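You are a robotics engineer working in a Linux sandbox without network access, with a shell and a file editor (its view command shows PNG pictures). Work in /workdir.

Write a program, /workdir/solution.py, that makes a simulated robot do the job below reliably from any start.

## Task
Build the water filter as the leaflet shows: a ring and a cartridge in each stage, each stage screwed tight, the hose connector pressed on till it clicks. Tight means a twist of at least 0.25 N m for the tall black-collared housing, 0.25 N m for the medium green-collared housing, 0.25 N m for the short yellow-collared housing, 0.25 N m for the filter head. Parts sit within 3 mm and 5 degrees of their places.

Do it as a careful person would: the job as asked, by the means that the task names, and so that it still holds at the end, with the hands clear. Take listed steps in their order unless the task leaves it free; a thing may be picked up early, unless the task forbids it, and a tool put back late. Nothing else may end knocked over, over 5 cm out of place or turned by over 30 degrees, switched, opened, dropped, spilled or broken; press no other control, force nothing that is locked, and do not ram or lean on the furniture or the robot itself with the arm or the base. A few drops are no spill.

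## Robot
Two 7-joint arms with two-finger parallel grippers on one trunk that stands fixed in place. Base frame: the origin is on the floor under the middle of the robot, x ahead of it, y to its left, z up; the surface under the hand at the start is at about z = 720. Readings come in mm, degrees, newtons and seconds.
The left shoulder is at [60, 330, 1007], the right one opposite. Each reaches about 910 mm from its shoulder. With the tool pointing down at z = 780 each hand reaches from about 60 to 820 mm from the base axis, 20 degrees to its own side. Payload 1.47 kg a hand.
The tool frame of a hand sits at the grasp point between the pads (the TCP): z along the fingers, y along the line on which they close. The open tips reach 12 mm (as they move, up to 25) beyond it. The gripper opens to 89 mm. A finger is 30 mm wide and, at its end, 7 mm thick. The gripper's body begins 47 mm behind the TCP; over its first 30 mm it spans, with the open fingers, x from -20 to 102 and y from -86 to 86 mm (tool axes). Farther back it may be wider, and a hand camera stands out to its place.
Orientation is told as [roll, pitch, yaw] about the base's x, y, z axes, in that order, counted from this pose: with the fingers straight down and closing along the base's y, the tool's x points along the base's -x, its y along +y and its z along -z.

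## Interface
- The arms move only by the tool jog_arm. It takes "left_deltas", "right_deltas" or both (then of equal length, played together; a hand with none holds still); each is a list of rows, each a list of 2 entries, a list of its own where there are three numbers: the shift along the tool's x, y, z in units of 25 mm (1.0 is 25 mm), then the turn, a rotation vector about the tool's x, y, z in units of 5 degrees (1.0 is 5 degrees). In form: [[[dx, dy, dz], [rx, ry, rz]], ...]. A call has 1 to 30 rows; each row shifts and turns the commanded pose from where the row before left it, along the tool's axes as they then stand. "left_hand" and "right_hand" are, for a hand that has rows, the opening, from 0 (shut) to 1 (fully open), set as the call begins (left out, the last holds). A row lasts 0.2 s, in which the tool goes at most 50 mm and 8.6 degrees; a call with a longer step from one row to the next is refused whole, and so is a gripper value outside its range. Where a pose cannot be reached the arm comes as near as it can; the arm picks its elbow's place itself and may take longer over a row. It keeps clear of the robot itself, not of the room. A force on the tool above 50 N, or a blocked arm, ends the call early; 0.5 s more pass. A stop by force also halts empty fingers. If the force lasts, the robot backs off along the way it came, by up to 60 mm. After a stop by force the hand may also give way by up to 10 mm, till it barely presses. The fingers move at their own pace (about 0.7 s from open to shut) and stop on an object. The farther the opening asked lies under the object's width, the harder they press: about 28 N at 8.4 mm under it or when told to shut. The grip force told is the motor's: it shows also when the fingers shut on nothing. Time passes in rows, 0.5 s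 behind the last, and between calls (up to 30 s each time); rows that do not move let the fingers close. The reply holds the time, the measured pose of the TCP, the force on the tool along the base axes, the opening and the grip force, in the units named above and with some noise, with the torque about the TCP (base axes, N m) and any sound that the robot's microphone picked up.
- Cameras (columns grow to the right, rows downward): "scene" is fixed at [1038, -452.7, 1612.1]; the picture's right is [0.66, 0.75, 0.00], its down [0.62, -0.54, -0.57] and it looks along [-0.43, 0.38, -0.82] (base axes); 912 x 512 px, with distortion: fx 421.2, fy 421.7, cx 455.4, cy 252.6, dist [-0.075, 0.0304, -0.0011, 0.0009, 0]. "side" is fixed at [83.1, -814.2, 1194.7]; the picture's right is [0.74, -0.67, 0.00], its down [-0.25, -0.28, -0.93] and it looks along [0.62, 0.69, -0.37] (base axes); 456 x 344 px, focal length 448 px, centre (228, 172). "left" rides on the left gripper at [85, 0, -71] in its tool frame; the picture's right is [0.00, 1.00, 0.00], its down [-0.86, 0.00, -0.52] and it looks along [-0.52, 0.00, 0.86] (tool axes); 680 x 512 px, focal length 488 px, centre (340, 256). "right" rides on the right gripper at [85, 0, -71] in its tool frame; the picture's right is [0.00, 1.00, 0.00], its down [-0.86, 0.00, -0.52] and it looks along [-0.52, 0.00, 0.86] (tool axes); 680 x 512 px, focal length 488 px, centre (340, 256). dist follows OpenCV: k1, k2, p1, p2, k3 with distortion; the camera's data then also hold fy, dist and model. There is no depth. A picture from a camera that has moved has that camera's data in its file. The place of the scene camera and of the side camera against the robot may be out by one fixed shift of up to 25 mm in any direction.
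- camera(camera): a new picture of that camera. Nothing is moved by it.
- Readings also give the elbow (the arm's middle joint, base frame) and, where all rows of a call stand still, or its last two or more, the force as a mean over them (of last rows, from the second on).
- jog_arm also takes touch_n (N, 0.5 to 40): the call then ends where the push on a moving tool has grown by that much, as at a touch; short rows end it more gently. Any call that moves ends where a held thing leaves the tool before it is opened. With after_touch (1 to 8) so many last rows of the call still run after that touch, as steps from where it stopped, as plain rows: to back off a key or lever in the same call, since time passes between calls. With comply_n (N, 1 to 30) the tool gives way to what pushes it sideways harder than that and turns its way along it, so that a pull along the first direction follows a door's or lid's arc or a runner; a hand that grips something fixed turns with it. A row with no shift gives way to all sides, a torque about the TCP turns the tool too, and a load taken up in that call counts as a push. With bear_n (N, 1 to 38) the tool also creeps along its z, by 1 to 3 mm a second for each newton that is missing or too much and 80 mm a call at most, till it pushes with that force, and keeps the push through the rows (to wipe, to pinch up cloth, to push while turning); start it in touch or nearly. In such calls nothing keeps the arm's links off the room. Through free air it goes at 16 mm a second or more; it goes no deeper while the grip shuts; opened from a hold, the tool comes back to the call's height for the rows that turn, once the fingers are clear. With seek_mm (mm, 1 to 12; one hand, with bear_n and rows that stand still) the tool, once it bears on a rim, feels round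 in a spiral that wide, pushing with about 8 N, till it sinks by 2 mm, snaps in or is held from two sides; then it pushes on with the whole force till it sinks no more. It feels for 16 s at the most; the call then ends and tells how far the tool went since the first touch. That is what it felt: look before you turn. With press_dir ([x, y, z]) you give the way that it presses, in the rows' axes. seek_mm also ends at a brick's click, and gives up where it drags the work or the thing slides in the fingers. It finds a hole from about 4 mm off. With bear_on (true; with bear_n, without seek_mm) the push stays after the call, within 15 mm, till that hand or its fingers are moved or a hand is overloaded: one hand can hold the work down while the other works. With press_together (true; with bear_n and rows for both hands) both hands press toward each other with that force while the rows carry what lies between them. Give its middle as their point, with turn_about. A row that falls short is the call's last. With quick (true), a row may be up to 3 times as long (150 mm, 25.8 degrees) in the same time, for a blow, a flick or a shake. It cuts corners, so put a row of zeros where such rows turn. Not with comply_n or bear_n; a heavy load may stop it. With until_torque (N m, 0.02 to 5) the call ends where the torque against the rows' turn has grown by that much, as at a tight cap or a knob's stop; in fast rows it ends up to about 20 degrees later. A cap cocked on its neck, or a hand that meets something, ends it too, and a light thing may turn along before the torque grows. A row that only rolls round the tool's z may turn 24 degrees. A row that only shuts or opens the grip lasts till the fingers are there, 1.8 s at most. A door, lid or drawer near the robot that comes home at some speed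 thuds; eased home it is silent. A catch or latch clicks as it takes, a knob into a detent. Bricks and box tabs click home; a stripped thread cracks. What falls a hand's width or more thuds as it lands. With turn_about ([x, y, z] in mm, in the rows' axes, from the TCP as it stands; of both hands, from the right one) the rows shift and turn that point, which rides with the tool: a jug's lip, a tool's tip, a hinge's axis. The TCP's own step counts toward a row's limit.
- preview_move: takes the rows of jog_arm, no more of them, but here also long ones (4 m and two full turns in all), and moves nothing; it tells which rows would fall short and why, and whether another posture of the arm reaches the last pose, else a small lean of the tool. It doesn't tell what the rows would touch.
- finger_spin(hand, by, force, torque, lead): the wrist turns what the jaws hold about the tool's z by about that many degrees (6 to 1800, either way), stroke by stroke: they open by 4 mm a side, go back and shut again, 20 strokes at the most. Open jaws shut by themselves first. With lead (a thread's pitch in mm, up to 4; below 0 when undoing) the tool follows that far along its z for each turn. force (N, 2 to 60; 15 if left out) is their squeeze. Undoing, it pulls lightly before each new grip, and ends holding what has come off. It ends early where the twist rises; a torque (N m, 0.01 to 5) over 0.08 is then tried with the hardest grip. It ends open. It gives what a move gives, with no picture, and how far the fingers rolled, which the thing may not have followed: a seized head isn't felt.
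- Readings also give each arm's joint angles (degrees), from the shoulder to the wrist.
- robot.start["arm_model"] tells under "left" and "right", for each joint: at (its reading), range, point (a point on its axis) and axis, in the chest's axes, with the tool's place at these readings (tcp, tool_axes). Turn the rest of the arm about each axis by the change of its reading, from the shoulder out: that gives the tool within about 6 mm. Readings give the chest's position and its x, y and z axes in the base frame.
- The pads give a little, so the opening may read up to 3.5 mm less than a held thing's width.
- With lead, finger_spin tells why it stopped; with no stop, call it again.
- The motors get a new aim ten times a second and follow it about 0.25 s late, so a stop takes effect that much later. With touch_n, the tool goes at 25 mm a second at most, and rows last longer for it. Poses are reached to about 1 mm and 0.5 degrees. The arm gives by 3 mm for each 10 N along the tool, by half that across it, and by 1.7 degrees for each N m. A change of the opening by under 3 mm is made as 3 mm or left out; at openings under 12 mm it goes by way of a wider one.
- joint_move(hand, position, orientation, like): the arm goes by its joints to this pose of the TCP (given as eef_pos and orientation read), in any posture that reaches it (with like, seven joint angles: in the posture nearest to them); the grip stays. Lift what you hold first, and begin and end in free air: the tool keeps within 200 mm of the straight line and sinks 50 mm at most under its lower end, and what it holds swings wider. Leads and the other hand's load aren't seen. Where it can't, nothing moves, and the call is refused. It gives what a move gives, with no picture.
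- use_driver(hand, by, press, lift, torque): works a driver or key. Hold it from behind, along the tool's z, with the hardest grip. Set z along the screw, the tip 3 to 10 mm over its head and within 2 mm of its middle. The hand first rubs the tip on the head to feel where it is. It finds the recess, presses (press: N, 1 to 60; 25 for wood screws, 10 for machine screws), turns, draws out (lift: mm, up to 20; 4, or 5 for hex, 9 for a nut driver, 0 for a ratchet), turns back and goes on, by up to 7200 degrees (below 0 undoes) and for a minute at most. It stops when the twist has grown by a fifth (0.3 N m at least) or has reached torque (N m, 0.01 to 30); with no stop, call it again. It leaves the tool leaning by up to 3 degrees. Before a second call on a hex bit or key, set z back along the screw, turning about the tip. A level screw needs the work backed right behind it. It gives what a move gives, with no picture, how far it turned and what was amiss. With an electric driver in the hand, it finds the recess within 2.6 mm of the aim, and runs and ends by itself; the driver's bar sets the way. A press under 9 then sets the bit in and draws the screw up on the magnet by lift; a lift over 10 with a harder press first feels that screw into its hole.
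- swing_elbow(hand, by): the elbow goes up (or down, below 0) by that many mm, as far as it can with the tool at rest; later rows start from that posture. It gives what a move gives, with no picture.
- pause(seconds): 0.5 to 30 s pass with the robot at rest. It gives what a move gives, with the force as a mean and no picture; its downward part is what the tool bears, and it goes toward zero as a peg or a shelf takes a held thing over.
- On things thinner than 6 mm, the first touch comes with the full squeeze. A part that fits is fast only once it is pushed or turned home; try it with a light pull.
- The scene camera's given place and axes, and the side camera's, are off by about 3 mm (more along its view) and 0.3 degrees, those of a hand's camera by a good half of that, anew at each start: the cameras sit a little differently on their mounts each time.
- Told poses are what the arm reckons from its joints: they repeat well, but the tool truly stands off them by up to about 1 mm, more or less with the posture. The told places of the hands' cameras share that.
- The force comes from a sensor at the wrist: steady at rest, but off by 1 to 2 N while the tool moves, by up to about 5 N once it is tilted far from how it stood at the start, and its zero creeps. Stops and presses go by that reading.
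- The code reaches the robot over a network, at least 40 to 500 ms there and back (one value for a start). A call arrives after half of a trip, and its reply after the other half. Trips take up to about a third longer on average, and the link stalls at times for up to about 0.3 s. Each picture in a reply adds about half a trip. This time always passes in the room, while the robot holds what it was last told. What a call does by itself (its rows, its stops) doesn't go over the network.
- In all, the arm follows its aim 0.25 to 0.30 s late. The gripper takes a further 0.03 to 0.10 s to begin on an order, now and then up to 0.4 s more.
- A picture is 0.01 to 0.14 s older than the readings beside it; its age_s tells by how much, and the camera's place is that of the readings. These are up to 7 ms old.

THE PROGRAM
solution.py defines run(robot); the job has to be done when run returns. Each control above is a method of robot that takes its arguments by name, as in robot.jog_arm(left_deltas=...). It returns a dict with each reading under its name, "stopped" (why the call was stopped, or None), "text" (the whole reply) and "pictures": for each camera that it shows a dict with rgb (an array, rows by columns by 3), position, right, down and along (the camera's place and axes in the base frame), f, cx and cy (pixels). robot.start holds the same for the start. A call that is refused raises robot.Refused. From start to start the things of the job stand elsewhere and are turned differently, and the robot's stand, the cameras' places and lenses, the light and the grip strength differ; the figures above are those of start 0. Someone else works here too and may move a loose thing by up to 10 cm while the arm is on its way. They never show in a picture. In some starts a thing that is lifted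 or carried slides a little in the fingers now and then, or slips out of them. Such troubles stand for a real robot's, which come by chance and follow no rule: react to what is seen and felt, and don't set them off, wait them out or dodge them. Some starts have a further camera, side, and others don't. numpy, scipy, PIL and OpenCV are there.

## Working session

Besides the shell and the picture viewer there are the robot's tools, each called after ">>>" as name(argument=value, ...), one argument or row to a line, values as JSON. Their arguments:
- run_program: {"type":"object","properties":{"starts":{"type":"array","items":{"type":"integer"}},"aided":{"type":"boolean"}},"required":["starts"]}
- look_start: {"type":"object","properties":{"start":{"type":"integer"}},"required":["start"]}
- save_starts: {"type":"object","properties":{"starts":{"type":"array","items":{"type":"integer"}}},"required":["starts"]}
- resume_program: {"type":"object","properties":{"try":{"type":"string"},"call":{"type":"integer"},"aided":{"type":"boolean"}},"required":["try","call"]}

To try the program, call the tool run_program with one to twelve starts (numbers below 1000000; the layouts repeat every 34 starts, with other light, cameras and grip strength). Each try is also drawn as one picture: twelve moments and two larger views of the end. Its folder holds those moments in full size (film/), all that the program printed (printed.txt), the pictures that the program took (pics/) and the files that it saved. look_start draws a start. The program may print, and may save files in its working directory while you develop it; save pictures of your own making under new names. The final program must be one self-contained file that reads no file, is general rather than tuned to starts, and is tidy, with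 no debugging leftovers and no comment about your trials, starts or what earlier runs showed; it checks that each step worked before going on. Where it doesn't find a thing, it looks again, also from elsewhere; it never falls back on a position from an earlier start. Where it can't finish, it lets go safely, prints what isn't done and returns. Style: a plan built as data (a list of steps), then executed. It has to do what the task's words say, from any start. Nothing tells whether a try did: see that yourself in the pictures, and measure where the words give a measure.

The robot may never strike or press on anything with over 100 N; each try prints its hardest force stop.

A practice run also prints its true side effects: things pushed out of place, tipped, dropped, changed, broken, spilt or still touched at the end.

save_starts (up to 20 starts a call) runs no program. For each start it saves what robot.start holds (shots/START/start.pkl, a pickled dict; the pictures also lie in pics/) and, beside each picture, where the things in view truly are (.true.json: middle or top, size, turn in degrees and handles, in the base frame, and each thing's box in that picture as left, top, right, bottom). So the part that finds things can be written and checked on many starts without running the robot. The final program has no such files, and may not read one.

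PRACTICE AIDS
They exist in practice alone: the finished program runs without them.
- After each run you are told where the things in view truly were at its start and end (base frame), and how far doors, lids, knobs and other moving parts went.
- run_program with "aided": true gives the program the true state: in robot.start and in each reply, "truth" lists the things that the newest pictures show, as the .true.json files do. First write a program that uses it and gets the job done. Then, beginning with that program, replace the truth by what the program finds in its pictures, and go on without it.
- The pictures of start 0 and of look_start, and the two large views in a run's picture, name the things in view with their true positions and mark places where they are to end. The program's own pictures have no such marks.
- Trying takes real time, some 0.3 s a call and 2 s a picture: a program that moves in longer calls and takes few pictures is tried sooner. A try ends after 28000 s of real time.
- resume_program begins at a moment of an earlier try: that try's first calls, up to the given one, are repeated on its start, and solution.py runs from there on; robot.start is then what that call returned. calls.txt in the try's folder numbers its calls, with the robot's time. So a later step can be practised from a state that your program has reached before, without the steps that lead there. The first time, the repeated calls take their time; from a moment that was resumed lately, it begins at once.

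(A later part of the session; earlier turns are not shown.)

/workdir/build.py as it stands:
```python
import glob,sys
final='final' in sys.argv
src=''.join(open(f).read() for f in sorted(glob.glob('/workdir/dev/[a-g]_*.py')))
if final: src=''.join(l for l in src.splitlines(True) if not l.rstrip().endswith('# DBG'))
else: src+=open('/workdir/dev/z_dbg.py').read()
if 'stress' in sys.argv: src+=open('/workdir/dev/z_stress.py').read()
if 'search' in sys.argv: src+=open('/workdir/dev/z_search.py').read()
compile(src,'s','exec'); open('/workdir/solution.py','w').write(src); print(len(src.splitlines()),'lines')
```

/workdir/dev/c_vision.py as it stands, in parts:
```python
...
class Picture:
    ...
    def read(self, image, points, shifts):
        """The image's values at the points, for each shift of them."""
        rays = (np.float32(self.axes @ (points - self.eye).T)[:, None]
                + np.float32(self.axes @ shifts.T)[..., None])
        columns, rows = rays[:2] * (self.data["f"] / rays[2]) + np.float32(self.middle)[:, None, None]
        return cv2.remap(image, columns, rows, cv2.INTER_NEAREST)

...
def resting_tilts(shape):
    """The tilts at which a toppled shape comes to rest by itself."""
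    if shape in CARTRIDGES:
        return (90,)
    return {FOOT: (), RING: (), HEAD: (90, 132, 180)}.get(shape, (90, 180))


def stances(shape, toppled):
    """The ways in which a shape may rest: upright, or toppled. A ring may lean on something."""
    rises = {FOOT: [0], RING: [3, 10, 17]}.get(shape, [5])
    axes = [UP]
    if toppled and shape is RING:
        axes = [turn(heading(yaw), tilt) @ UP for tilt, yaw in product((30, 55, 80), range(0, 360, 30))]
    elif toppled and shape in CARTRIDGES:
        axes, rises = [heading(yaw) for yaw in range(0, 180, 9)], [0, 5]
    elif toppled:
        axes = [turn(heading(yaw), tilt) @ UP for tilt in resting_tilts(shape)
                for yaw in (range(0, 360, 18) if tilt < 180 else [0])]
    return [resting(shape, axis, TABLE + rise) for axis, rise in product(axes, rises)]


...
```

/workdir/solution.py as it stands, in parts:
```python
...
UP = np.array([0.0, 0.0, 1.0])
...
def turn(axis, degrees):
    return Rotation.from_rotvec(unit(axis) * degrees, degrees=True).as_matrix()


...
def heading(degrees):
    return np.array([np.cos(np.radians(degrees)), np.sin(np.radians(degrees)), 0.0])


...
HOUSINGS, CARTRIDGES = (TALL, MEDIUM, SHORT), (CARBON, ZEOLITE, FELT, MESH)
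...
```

```bash
cd /workdir; export OMP_NUM_THREADS=1 OPENBLAS_NUM_THREADS=1
python3 - <<'E'
p='dev/c_vision.py'
s=open(p).read()
a='''    elif toppled and shape in CARTRIDGES:
        axes, rises = [heading(yaw) for yaw in range(0, 180, 9)], [0, 5]
    elif toppled:
        axes = [turn(heading(yaw), tilt) @ UP for tilt in resting_tilts(shape)
                for yaw in (range(0, 360, 18) if tilt < 180 else [0])]
'''
b='''    elif toppled:
        yaws = range(180 if shape in CARTRIDGES else 0, 360, 18)
        axes = [turn(heading(yaw), tilt) @ UP for tilt in resting_tilts(shape)
                for yaw in (yaws if tilt < 180 else [0])]
'''
assert a in s
open(p,'w').write(s.replace(a,b))
E
diff -r dev dev_031 | grep -v pycache
python3 build.py final; python3 tmp/lint.py; cp solution.py tmp/final_033.py; md5sum solution.py; sed -n 1,300p solution.py
```

```text
diff -r dev/c_vision.py dev_031/c_vision.py
280c280
<     """The part, scored lower if it leans oddly, or if it was sought there in vain before."""
---
>     """The part, scored lower if it leans oddly, or if it was looked for there and was not there."""
320c320
<                 count = 6 + 2 * shapes.count(shape) + len(taken) + len(mirages)
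---
>                 count = 6 + 2 * shapes.count(shape) + sum(other.shape is shape for other in taken)
diff -r dev/f_hands.py dev_031/f_hands.py
157d156
<         room.mirages.append(part)
1928 lines
unused def run
undefined set()
>110: []
>100: 49
3 blank [] trail []
[]
[]
69859cd81967d9538234170af53862fd  solution.py
"""Builds the water filter of the leaflet with two arms and their hand cameras.

The heavy foot is slid to the front of the table. Each other part is found by fitting its
shape to pictures, taken from above, set in its place and looked at again before the next step.

Lengths are in mm, angles in degrees, forces in N and torques in N m.
"""
from contextlib import contextmanager
from dataclasses import dataclass, field, replace
from functools import cached_property, lru_cache
from itertools import product

import cv2
import numpy as np
from scipy.ndimage import maximum_filter
from scipy.optimize import linear_sum_assignment
from scipy.spatial.transform import Rotation


# ---------------------------------------------------------------- geometry

UP = np.array([0.0, 0.0, 1.0])
FINGERS_DOWN = np.diag([-1.0, 1.0, -1.0])
TABLE = 720.0


class Trouble(Exception):
    """A step did not work out."""


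def unit(v):
    v = np.asarray(v, float)
    return v / np.maximum(np.linalg.norm(v, axis=-1, keepdims=True), 1e-9)


def length(v):
    return float(np.linalg.norm(v))


def turn(axis, degrees):
    return Rotation.from_rotvec(unit(axis) * degrees, degrees=True).as_matrix()


def rotvec(matrix):
    return Rotation.from_matrix(matrix).as_rotvec(degrees=True)


def angle(a, b):
    return float(np.degrees(np.arccos(np.clip(unit(a) @ unit(b), -1, 1))))


def across(axis):
    """Two unit vectors at right angles to the axis and to each other."""
    u = unit(np.cross([0.0, 1.0, 0.0] if abs(axis[2]) > 0.7 else UP, axis))
    return u, np.cross(axis, u)


def swing(a, b):
    """The shortest rotation that takes direction a to direction b."""
    axis = np.cross(a, b)
    return turn(axis if length(axis) > 1e-6 else across(a)[0], angle(a, b))


def heading(degrees):
    return np.array([np.cos(np.radians(degrees)), np.sin(np.radians(degrees)), 0.0])


def bearing(v):
    return float(np.degrees(np.arctan2(v[1], v[0])))


def at_height(point, z):
    return np.array([point[0], point[1], z], float)


def downward(yaw):
    """Tool axes with the fingers straight down; the camera looks toward heading(yaw)."""
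    return turn(UP, yaw) @ FINGERS_DOWN


# ------------------------------------------------------------------- parts


@dataclass(frozen=True, eq=False)
class Shape:
    """A solid of revolution.

    tubes: (bottom, top, bore radius, radius, colour) of each section.
    edges: (radius, height) of each circular edge.
    hold: the height of the finger tips and their opening when it is held from above.
    """

    name: str
    tubes: tuple
    edges: tuple = ()
    hold: tuple = ()

    @cached_property
    def sizes(self):
        return np.array([tube[:4] for tube in self.tubes], float)

    @property
    def height(self):
        return self.sizes[:, 1].max()

    @property
    def radius(self):
        return self.sizes[:, 3].max()

    @property
    def colour(self):
        """The colour that tells it from its surroundings."""
        return next((tube[4] for tube in self.tubes if tube[4] != "white"), "white")

    @cached_property
    def rims(self):
        """Points on the circular edges."""
        return np.vstack([circle(r, z, int(9 * np.sqrt(r))) for r, z in self.edges])

    @cached_property
    def skin(self):
        """Points on the faces, with the normal and the colour at each."""
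        points, normals, colours = [], [], []
        for bottom, top, bore, radius, colour in self.tubes:
            heights = np.arange(bottom + 3, top - 2, 8) if self.height > 5 else [self.height / 2]
            spots = [(radius, z, 0) for z in heights]
            if radius - bore > 3.5:
                spots += [((bore + radius) / 2, bottom, -1), ((bore + radius) / 2, top, 1)]
            for r, z, facing in spots:
                points.append(circle(r, z, 14))
                normals.append(circle(1 - abs(facing), facing, 14))
                colours += [colour] * 14
        return np.vstack(points), np.vstack(normals), np.array(colours)

    @cached_property
    def hull(self):
        """Points all over its outside."""
        return np.vstack([circle(radius, z, 24) for bottom, top, _, radius in self.sizes
                          for z in np.linspace(bottom, top, 2 + int((top - bottom) / 12))])

    def outline(self, eye):
        """Points on the edges and the silhouette as seen from the eye, with their directions."""
        points, directions = [self.rims], [unit(np.cross(UP, self.rims))]
        distance = np.hypot(*eye[:2])
        for bottom, top, _, radius, _ in self.tubes:
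            heights = np.arange(bottom + 2, top - 1, 3)
            for side in (-1, 1) if distance > radius else ():
                toward = bearing(eye) + side * np.degrees(np.arccos(radius / distance))
                points.append(radius * heading(toward) + np.outer(heights, UP))
                directions.append(np.outer(np.ones_like(heights), UP))
        return np.vstack(points), np.vstack(directions)

    def hides(self, points, eye):
        """Which of the points this solid hides from the eye."""
        solid = self.sizes + [0.6, -0.6, 0.6, -0.6]
        rays = eye - points + 1e-6
        ends = (solid[:, :2] - points[:, 2, None, None]) / rays[:, 2, None, None]
        enter, leave = np.clip(ends.min(2), 0, 1), np.clip(ends.max(2), 0, 1)
        a, b, c = ((u[:, :2] * v[:, :2]).sum(1)[:, None]
                   for u, v in ((rays, rays), (rays, points), (points, points)))
        squares = [(a * t + 2 * b) * t + c for t in (np.clip(-b / a, enter, leave), enter, leave)]
        return ((leave > enter) & (squares[0] < solid[:, 3] ** 2)
                & (np.maximum(*squares[1:]) > solid[:, 2] ** 2)).any(1)

    def topped(self, other, height):
        """This solid with another one set on its axis."""
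        tubes = tuple((low + height, high + height, *rest) for low, high, *rest in other.tubes)
        edges = tuple((r, z + height) for r, z in other.edges)
        return replace(self, tubes=self.tubes + tubes, edges=self.edges + edges)


@dataclass(frozen=True, eq=False)
class Part:
    """A shape at a place: the middle of its bottom and the direction to its top."""

    shape: Shape
    base: np.ndarray
    axis: np.ndarray = field(default_factory=UP.copy)
    score: float = 0.0

    @cached_property
    def frame(self):
        return np.column_stack([*across(self.axis), self.axis])

    def at(self, height):
        return self.base + height * self.axis

    @property
    def centre(self):
        return self.at(self.shape.height / 2)

    @property
    def top(self):
        return self.at(self.shape.height)

    @property
    def tilt(self):
        return angle(self.axis, UP)

    @property
    def lying(self):
        return 45 < self.tilt < 135

    @property
    def lowest(self):
        return self.outside(self.shape.hull)[:, 2].min() if self.tilt > 5 else self.base[2]

    def inside(self, points):
        return (points - self.base) @ self.frame

    def outside(self, points):
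        return points @ self.frame.T + self.base

    def gap(self, points):
        """How far the nearest of the points is from this part; below zero inside it."""
        local, sizes = self.inside(points), self.shape.sizes
        out = np.hypot(local[:, :1], local[:, 1:2]) - sizes[:, 3]
        off = np.maximum(sizes[:, 0] - local[:, 2:], local[:, 2:] - sizes[:, 1])
        return np.where((out > 0) & (off > 0), np.hypot(out, off), np.maximum(out, off)).min()

    def moved(self, pos, rot):
        """This part, given in a frame with that pose, in the outer frame."""
        return replace(self, base=pos + rot @ self.base, axis=rot @ self.axis)

    def seen_from(self, pos, rot):
        return self.moved(-rot.T @ pos, rot.T)


def resting(shape, axis, floor):
    """A part over the origin with its lowest point at the floor's height."""
    part = Part(shape, -axis * shape.height / 2, axis)
    return replace(part, base=part.base + UP * (floor - part.lowest))


def circle(radius, height, count):
    angles = np.linspace(0, 2 * np.pi, count, endpoint=False)
    return np.column_stack([radius * np.cos(angles), radius * np.sin(angles), np.full(count, height)])


def neck(top):
    """The tubes and edges of a threaded neck with its socket."""
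    return (((top - 13, top - 8, 4.8, 21.2, "white"), (top - 8, top, 16.6, 21.2, "white")),
            ((17.4, top + 0.1), (20.2, top + 0.1), (21.2, top - 2), (16.6, top - 1.1),
             (16.6, top - 8), (4.8, top - 8), (21.2, top - 13), (27.5, top - 13)))


def housing(name, height, colour):
    tubes, edges = neck(height)
    return Shape(name, ((0, 14, 21.3, 27, colour), (14, height - 16.6, 24, 26.8, "clear"),
                        (height - 16.6, height - 13, 4.8, 27.5, "white"), *tubes),
                 ((21.3, 0), (27, 0), (26.7, 14), (27.5, height - 16.6), *edges),
                 (height - 11.8, 42.4))


def cartridge(name, height, colour):
    return Shape(name, ((0, 4, 4.8, 16, "white"), (4, height - 4, 4.8, 15.7, colour),
                        (height - 4, height, 4.8, 16, "white")),
                 tuple((r, z) for r, inset in ((4.8, 0), (15.9, 0.9), (15.9, 4))
                       for z in (inset, height - inset)),
                 (height - 10.5, 32.0))


FOOT = Shape("foot", ((13, 14, 36, 64, "plate"), (14, 18, 0, 34, "white"),
                      (24, 52, 0, 27.5, "white"), *neck(65)[0]),
             ((34, 14), (34, 18), (27.5, 24), *neck(65)[1]), (54.5, 42.4))
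TALL = housing("tall housing", 67, "black")
MEDIUM = housing("medium housing", 59, "green")
SHORT = housing("short housing", 51, "yellow")
CARBON = cartridge("carbon cartridge", 48, "black")
ZEOLITE = cartridge("zeolite cartridge", 40, "moss")
FELT = cartridge("felt cartridge", 32, "ochre")
MESH = cartridge("mesh cartridge", 20, "steel")
RING = Shape("ring", ((0, 4, 22, 27.3, "red"),),
             ((22, 1.2), (27.3, 1.2), (22, 3), (27.3, 3)), (0.0, 10.8))
HEAD = Shape("head", ((0, 14, 21.3, 27, "blue"), (14, 24, 0, 26.6, "blue"), (28, 46, 4.3, 8, "blue")),
             ((21.3, 0), (27, 0), (26.6, 24), (8, 29), (8, 44.4), (4.3, 46)), (14.8, 53.2))
CONNECTOR = Shape("connector", ((0, 20, 8, 13.7, "orange"), (20, 33, 0, 12.5, "grey"),
                                (33, 46, 4.5, 7, "grey")),
                  ((8, 0), (13.8, 0), (13.5, 20.2), (12.5, 32), (7, 34), (7, 46), (4.5, 46)),
                  (36.0, 14.0))
# Depths below the top of a neck: its shoulder, its socket's floor, a collar put on, and screwed home.
SHOULDER, SOCKET, THREAD_START, THREAD_END = 13.0, 8.0, 3.5, 9.5
PITCH = 2.0
HOUSINGS, CARTRIDGES = (TALL, MEDIUM, SHORT), (CARBON, ZEOLITE, FELT, MESH)
KIT = (FOOT, *HOUSINGS, HEAD, CONNECTOR, *CARTRIDGES, *[RING] * 4)


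# ------------------------------------------------------------------ vision

CAMERA_MOUNT = np.array([85.0, 0.0, -71.0])
# Ranges of hue, saturation and brightness, the last as a share of the picture's bright level.
COLOURS = {
    "white": ((-60, 300), (0.0, 0.3), (0.33, 9.0)),
    "plate": ((-60, 300), (0.0, 0.2), (0.33, 9.0)),
    "black": ((-60, 300), (0.0, 1.0), (0.0, 0.245)),
    "grey": ((-60, 300), (0.0, 0.33), (0.15, 0.8)),
    "steel": ((-60, 300), (0.0, 0.45), (0.22, 0.7)),
    "moss": ((42, 170), (0.05, 0.45), (0.16, 0.55)),
    "ochre": ((30, 58), (0.42, 1.0), (0.15, 0.8)),
    "yellow": ((35, 85), (0.55, 1.0), (0.15, 9.0)),
```

```bash
cd /workdir; export OMP_NUM_THREADS=1 OPENBLAS_NUM_THREADS=1; python3 tmp/mock.py 3 2>&1 | tail -5; md5sum solution.py; cat tmp/s.sh
```

```text
3 t 1178 calls 450 cpu 11 side: 2 | The tall housing is tight at 0.77 N m. The medium housing is tight at 0.77 N m. The short housing is tight at 0.77 N m. The head is tight at 0.77 N m. The connector is home, with a click. The filter is built.
69859cd81967d9538234170af53862fd  solution.py
#!/bin/bash
# s.sh RUN : troubles of each try
for d in /workdir/runs/$1_*; do echo "== $(basename $d)"; grep -v "^ *[0-9]* *[0-9]* *! .*{'stops so far" $d/printed.txt | grep -E "^[a-zA-Z]|search|survey|narrowing|eased|held thing| short [0-9.]*$|heard" | grep -v "survey 14 of 14\|'heard': 'snap'" | cut -c1-${2:-170}; done
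```

```bash
cd /workdir; sed -n 300,640p solution.py
```

```text
    "yellow": ((35, 85), (0.55, 1.0), (0.15, 9.0)),
    "green": ((98, 170), (0.2, 1.0), (0.16, 0.8)),
    "blue": ((195, 245), (0.45, 1.0), (0.1, 9.0)),
    "orange": ((10, 32), (0.66, 1.0), (0.2, 9.0)),
    "red": ((-15, 11), (0.5, 1.0), (0.2, 9.0)),
}
# Least scores of a fit: by edges and colours, to be followed up and to be believed; by edges alone.
GLIMPSED, CONFIRMED, ALIGNED = 0.22, 0.4, 0.42
# The ways in which a fit may move a part: along x, y and z, and leaning.
FREE, UPRIGHT, LEVEL = np.ones(5), np.array([1.0, 1, 1, 0, 0]), np.array([1.0, 1, 0, 0, 0])
UNSHIFTED = np.zeros((1, 3))


def blur(image, sigma):
    return cv2.GaussianBlur(image, (0, 0), sigma)


def sample(image, pixels):
    return cv2.remap(image, np.asarray(pixels, np.float32), None, cv2.INTER_LINEAR)


def doubled(normals):
    """Unit vectors at twice the angle, which are the same for opposite normals."""
    x, y = normals.T
    return np.stack([x * x - y * y, 2 * x * y], -1)


def thinned(items, count):
    return items[::int(np.ceil(len(items) / count))]


def finger_boxes(opening):
    """Boxes round the two fingers in the tool frame, each as its lowest and highest corner."""
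    tip, inner = tip_reach(opening), opening / 2
    return [np.sort([[-width, side * inner, -50], [width, side * (inner + thickness), tip - back]], 0)
            for side in (-1, 1) for width, thickness, back in ((15, 8, 0), (16, 14, 20))]


class Picture:
    """A picture of a hand camera, with the hand's pose at that moment."""

    def __init__(self, data, pos, rot, opening, error):
        self.data, self.pos, self.rot, self.opening = data, pos, rot, opening
        self.middle = np.array([data["cx"], data["cy"]]) - 0.5
        self.masks = {}
        self.mount(error)

    def mount(self, error):
        """Places the camera, given how far it is shifted and turned on the hand."""
        self.eye = self.pos + self.rot @ (CAMERA_MOUNT + error[:3])
        axes = np.array([self.data[name] for name in ("right", "down", "along")])
        self.axes = axes @ turn(self.rot @ error[3:], length(error[3:])).T

    @cached_property
    def edges(self):
        """How much of an edge each pixel is, whatever its contrast, as a doubled normal."""
        image = blur(np.sqrt(self.data["rgb"] + np.float32(6)), 0.8)
        gx, gy = cv2.Sobel(image, -1, 1, 0) / 8, cv2.Sobel(image, -1, 0, 1) / 8
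        xx, yy, xy = (gx * gx).sum(2), (gy * gy).sum(2), (gx * gy).sum(2)
        size = np.sqrt(xx + yy) + 1e-4
        strength = 2 * np.tanh(size / (blur(size, 3) + 0.12) / 2)
        return np.dstack([xx - yy, 2 * xy]) * (strength / size ** 2)[..., None]

    @cached_property
    def soft_edges(self):
        return blur(self.edges, 1.6)

    @cached_property
    def hsv(self):
        image = blur(self.data["rgb"].astype(np.float32), 0.8)
        hsv = cv2.cvtColor(image / np.percentile(image[::8, ::8].max(2), 90), cv2.COLOR_RGB2HSV)
        hsv[..., 0] = (hsv[..., 0] + 60) % 360 - 60
        return hsv

    def mask(self, colour, lit, margin=0):
        """Where the picture has that colour, or has it within so many pixels.

        A side that is turned up to the light (lit) may be brighter.
        """
        if (colour, lit, margin) not in self.masks:
            low, high = np.transpose(COLOURS[colour])
            mask = cv2.inRange(self.hsv, low, high * [1, 1, 1.7 if lit else 1]) // 255
            self.masks[colour, lit, margin] = cv2.dilate(mask, np.ones((2 * margin + 1,) * 2))
        return self.masks[colour, lit, margin]

    def project(self, points):
        rays = (points - self.eye) @ self.axes.T
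        return self.middle + self.data["f"] * rays[..., :2] / np.maximum(rays[..., 2:], 1)

    def read(self, image, points, shifts):
        """The image's values at the points, for each shift of them."""
        rays = (np.float32(self.axes @ (points - self.eye).T)[:, None]
                + np.float32(self.axes @ shifts.T)[..., None])
        columns, rows = rays[:2] * (self.data["f"] / rays[2]) + np.float32(self.middle)[:, None, None]
        return cv2.remap(image, columns, rows, cv2.INTER_NEAREST)

    def frames(self, points, margin=0.985):
        return (np.abs(self.project(points) / self.middle - 1) < margin).all(-1)

    def visible(self, part, local, others=()):
        """Which of a part's own points are in the frame with nothing known in front of them."""
        points = part.outside(local)
        shown = self.frames(points) & ~part.shape.hides(local, part.inside(self.eye))
        for other in others:
            shown &= ~other.shape.hides(other.inside(points), other.inside(self.eye))
        start, eye = (points - self.pos) @ self.rot, (self.eye - self.pos) @ self.rot
        for box in finger_boxes(self.opening):
            ends = (box[:, None] - start) / (eye - start + 1e-6)
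            shown &= np.maximum(ends.min(0).max(1), 0) > ends.max(0).min(1)
        return shown

    def outline(self, part, others=()):
        """Evenly spread visible edge points of a part, and the edges' normals in the picture."""
        local, directions = part.shape.outline(part.inside(self.eye))
        shown = self.visible(part, local, others)
        points, directions = part.outside(local[shown]), directions[shown] @ part.frame.T
        pixels = self.project(points)
        along = self.project(points + directions) - pixels
        kept = np.sort(np.unique(pixels // 3 @ [1, 1000], return_index=True)[1])
        return points[kept], unit(along[kept])[:, ::-1] * [1, -1]


class EdgeFit:
    """A part's edges in some pictures, and how well they fit as the part is nudged.

    A nudge is a shift along x, y and z, and a lean about the part's two cross axes.
    """

    STEP = 0.5

    def __init__(self, part, pictures, reach, others):
        self.part, self.pivot = part, part.at(0.7 * part.shape.height)
        self.lean = 2 / np.hypot(part.shape.height, part.shape.radius)
        self.scale = max(p.data["f"] / length(part.centre - p.eye) for p in pictures)
        count = int((1.5 * reach * self.scale + 3) / self.STEP)
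        self.offsets = np.arange(-count, count + 1) * self.STEP
        slopes, profiles = [np.zeros((0, 5))], [np.zeros((0, len(self.offsets)), np.float32)]
        for picture in pictures:
            points, normals = picture.outline(part, others)
            if len(points) < 10:
                continue
            pixels = picture.project(points)
            leans = [np.cross(axis, points - self.pivot) * self.lean for axis in part.frame.T[:2]]
            slopes.append(np.column_stack([((picture.project(points + move) - pixels) * normals).sum(1)
                                           for move in (*np.eye(3), *leans)]))
            edges = sample(picture.edges, pixels[:, None] + self.offsets[:, None] * normals[:, None])
            profiles.append(np.float32((edges * doubled(normals)[:, None]).sum(2)))
        self.slopes, self.profiles = np.vstack(slopes), np.vstack(profiles)

    def strengths(self, nudges, sigma=0.01):
        profiles = cv2.GaussianBlur(self.profiles, (0, 1), sigma / self.STEP)
        places = (nudges @ self.slopes.T - self.offsets[0]) / self.STEP + 0.5
        places = np.clip(places.astype(int), 0, len(self.offsets) - 1)
        return profiles[np.arange(len(profiles)), places].sum(1) / (len(profiles) + 40)

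    def climb(self, nudge, freedom):
        """The nearest best nudge: each point is drawn to the edge beside it."""
        pulls, slopes = np.maximum(self.profiles, 0) ** 3, self.slopes * freedom
        for _ in range(6):
            gaps = self.offsets - (self.slopes @ nudge)[:, None]
            weights = pulls * np.exp(-0.5 * (gaps / 1.3) ** 2)
            stiffness = (slopes.T * weights.sum(1)) @ slopes + 2 * np.eye(5)
            nudge = nudge + 1.5 * np.linalg.solve(stiffness, slopes.T @ (weights * gaps).sum(1))
        return nudge

    def best(self, freedom, reach):
        nudge, random = np.zeros(5), np.random.default_rng(0)
        while reach > 0.4:
            trials = nudge + np.vstack([np.zeros(5), random.normal(size=(400, 5)) * freedom * reach / 2])
            nudge = trials[self.strengths(trials, 0.2 * reach * self.scale).argmax()]
            reach /= 2
        nudge = self.climb(nudge, freedom)
        lean = np.degrees(self.part.frame[:, :2] @ nudge[3:] * self.lean)
        rot = turn(lean, length(lean))
        return Part(self.part.shape, self.pivot + nudge[:3] + rot @ (self.part.base - self.pivot),
                    rot @ self.part.axis, float(self.strengths(nudge[None])[0]))


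def colour_match(part, pictures, shifts=UNSHIFTED, others=()):
    """For each shift of the part, how well its colours agree with the pictures: 0.2 to 1."""
    points, normals, colours = part.shape.skin
    hits = {colour: [np.tile([0, 1], (len(shifts), 1))] for colour in COLOURS.keys() & set(colours)}
    for picture in pictures:
        facing = (unit(part.inside(picture.eye) - points) * normals).sum(1) > 0.3
        shown = facing & picture.visible(part, points, others)
        for colour in hits.keys() & set(colours[shown]):
            chosen = part.outside(thinned(points[shown & (colours == colour)], 20))
            hits[colour].append(picture.read(picture.mask(colour, part.lying), chosen, shifts))
    shares = np.array([np.hstack(hit).mean(1) for hit in hits.values()])
    return 0.2 + 0.4 * (shares.min(0) + shares.mean(0))


def edge_match(part, pictures, shifts):
    """For each shift of the part, roughly how well its edges agree with the pictures."""
    total, count = np.zeros(len(shifts)), 40
    for picture in pictures:
        points, normals = picture.outline(part)
        if len(points) > 20:
            chosen = thinned(np.arange(len(points)), 90)
            edges = picture.read(picture.soft_edges, points[chosen], shifts).reshape(len(shifts), -1)
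            total += edges @ np.float32(doubled(normals[chosen]).ravel()) * len(points) / len(chosen)
            count += len(points)
    return total / count


def align(part, pictures, freedom=FREE, reach=4.0, others=()):
    """The part, moved by up to about reach till its edges lie on those in the pictures."""
    for span in (reach, reach / 2, 0.4):
        edges = EdgeFit(part, pictures, span, others)
        if not len(edges.slopes):
            return replace(part, score=0.0)
        part = edges.best(freedom, span)
    return part


def fit(part, pictures, freedom=FREE, reach=4.0):
    """The aligned part, scored by its colours as well."""
    part = align(part, pictures, freedom, reach)
    return replace(part, score=part.score * float(colour_match(part, pictures)[0]))


def sweep(stances, pictures, area, count):
    """The likeliest places in an area for a part that rests in one of the stances."""
    step, tile, shape = 3.0, 24, stances[0].shape
    xs, ys = (np.arange(*ends, step) for ends in area)
    grid = np.stack(np.meshgrid(xs, ys, [0], indexing="ij"), -1)[:, :, 0]
    scores = np.zeros((len(stances), *grid.shape[:2]))
    for i, j in product(range(0, grid.shape[0], tile), range(0, grid.shape[1], tile)):
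        window = np.s_[i:i + tile, j:j + tile]
        middle = grid[window].mean((0, 1))
        shifts, centre = (grid[window] - middle).reshape(-1, 3), middle + stances[0].centre
        views = [picture for picture in pictures if picture.frames(centre, 1.1)]
        if not any(view.read(view.mask(shape.colour, stances[0].lying, 24), centre[None], shifts).any()
                   for view in views):
            continue
        for stance, score in zip(stances, scores):
            part = replace(stance, base=stance.base + middle)
            match = edge_match(part, views, shifts) * colour_match(part, views, shifts)
            score[window] = match.reshape(score[window].shape)
    best = scores.max(0)
    peaks = np.argwhere((best == maximum_filter(best, 5)) & (best > 0.08))
    for i, j in peaks[np.argsort(-best[tuple(peaks.T)])[:count]]:
        stance = stances[scores[:, i, j].argmax()]
        yield replace(stance, base=stance.base + grid[i, j], score=best[i, j])


def resting_tilts(shape):
    """The tilts at which a toppled shape comes to rest by itself."""
    if shape in CARTRIDGES:
        return (90,)
    return {FOOT: (), RING: (), HEAD: (90, 132, 180)}.get(shape, (90, 180))


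def stances(shape, toppled):
    """The ways in which a shape may rest: upright, or toppled. A ring may lean on something."""
    rises = {FOOT: [0], RING: [3, 10, 17]}.get(shape, [5])
    axes = [UP]
    if toppled and shape is RING:
        axes = [turn(heading(yaw), tilt) @ UP for tilt, yaw in product((30, 55, 80), range(0, 360, 30))]
    elif toppled:
        yaws = range(180 if shape in CARTRIDGES else 0, 360, 18)
        axes = [turn(heading(yaw), tilt) @ UP for tilt in resting_tilts(shape)
                for yaw in (yaws if tilt < 180 else [0])]
    return [resting(shape, axis, TABLE + rise) for axis, rise in product(axes, rises)]


def doubted(part, mirages):
    """The part, scored lower if it leans oddly, or if it was sought there in vain before."""
    odd = min(abs(part.tilt - tilt) for tilt in (0, *resting_tilts(part.shape))) > 15
    misses = sum(length(other.centre - part.centre) < 25 for other in mirages if other.shape is part.shape)
    return replace(part, score=part.score * 0.75 ** odd * 0.7 ** misses)


def leanings(part):
    """The part, and the part leaning well over to each side."""
    axes = [turn(heading(yaw), 22) @ part.axis for yaw in range(0, 360, 60)]
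    return [part] + [Part(part.shape, part.top - axis * part.shape.height, axis) for axis in axes]


def likeliest(parts):
    return max(parts, key=lambda part: part.score)


def assign(shapes, guesses):
    """The best choice among the guesses of one part for each shape, each at its own place."""
    places = []
    for part in sorted(guesses, key=lambda part: -part.score):
        place = next((place for place in places if length(part.centre - place[0].centre) < 24), None)
        if place is None:
            places.append([part])
        else:
            place.append(part)
    options = [[next((part for part in place if part.shape is shape), None) for place in places]
               for shape in shapes]
    scores = [part.score if part else 0 for row in options for part in row]
    choice = linear_sum_assignment(np.reshape(scores, (len(shapes), len(places))), maximize=True)
    return [options[i][j] for i, j in zip(*choice) if options[i][j]]


def identify(shapes, pictures, area, taken=(), mirages=()):
    """The parts of the given shapes that the pictures show in an area, away from those taken."""
    guesses, found = [], []
    for toppled in (False, True):
        sure = [part.shape for part in found if part.score > 0.5]
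        for shape in dict.fromkeys(shapes):
            kin = next((family for family in (HOUSINGS, CARTRIDGES) if shape in family), [shape])
            if any(sure.count(other) < shapes.count(other) for other in kin) and stances(shape, toppled):
                count = 6 + 2 * shapes.count(shape) + len(taken) + len(mirages)
                fits = [fit(guess, pictures, FREE, 6.0)
                        for guess in sweep(stances(shape, toppled), pictures, area, count)]
                fits = [part for part in fits if all(
                    other.gap(part.centre[None]) > 6 * (other.shape is not FOOT) for other in taken)]
                fits.sort(key=lambda part: -part.score)
                fits += [likeliest(fit(guess, pictures) for guess in leanings(part))
                         for part in fits[:2] if part.tilt > 5]
                guesses += [doubted(part, mirages) for part in fits]
        found = assign(shapes, [part for part in guesses
                                if part.score > GLIMPSED and -14 < part.lowest - TABLE < 28])
    return found


def mount_error(foot, pictures):
    """How a camera sits on its hand, from pictures of the standing foot taken from many sides."""
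    error, spread = np.zeros(6), np.array([1.8] * 3 + [0.3] * 3 + [50] * 2)
    for reach in (5.0, 1.5):
        rows, misses = [np.diag(1 / spread)], [-np.r_[error, 0, 0] / spread]
        for picture in pictures:
            seen = align(align(foot, [picture], LEVEL, reach), [picture], UPRIGHT, 1.0)
            ray = seen.top - picture.eye
            weight = (np.eye(3) - 0.85 * np.outer(unit(ray), unit(ray))) / 0.15 * (seen.score > 0.35)
            turns = np.cross(picture.rot.T, ray).T * np.radians(1)
            rows.append(weight @ np.hstack([picture.rot, turns, -np.eye(3)[:, :2]]))
            misses.append(weight @ (foot.top - seen.top))
        rows, misses = np.vstack(rows), np.concatenate(misses)
        change = np.linalg.lstsq(rows, misses, rcond=None)[0]
        error, foot = error + change[:6], replace(foot, base=foot.base + [*change[6:], 0])
        for picture in pictures:
            picture.mount(error)
    if np.abs(rows @ change - misses).max() > 6 or sum(row.any() for row in rows[8::3]) < 4:
        raise Trouble("the pictures of the foot do not agree")
    return error
```

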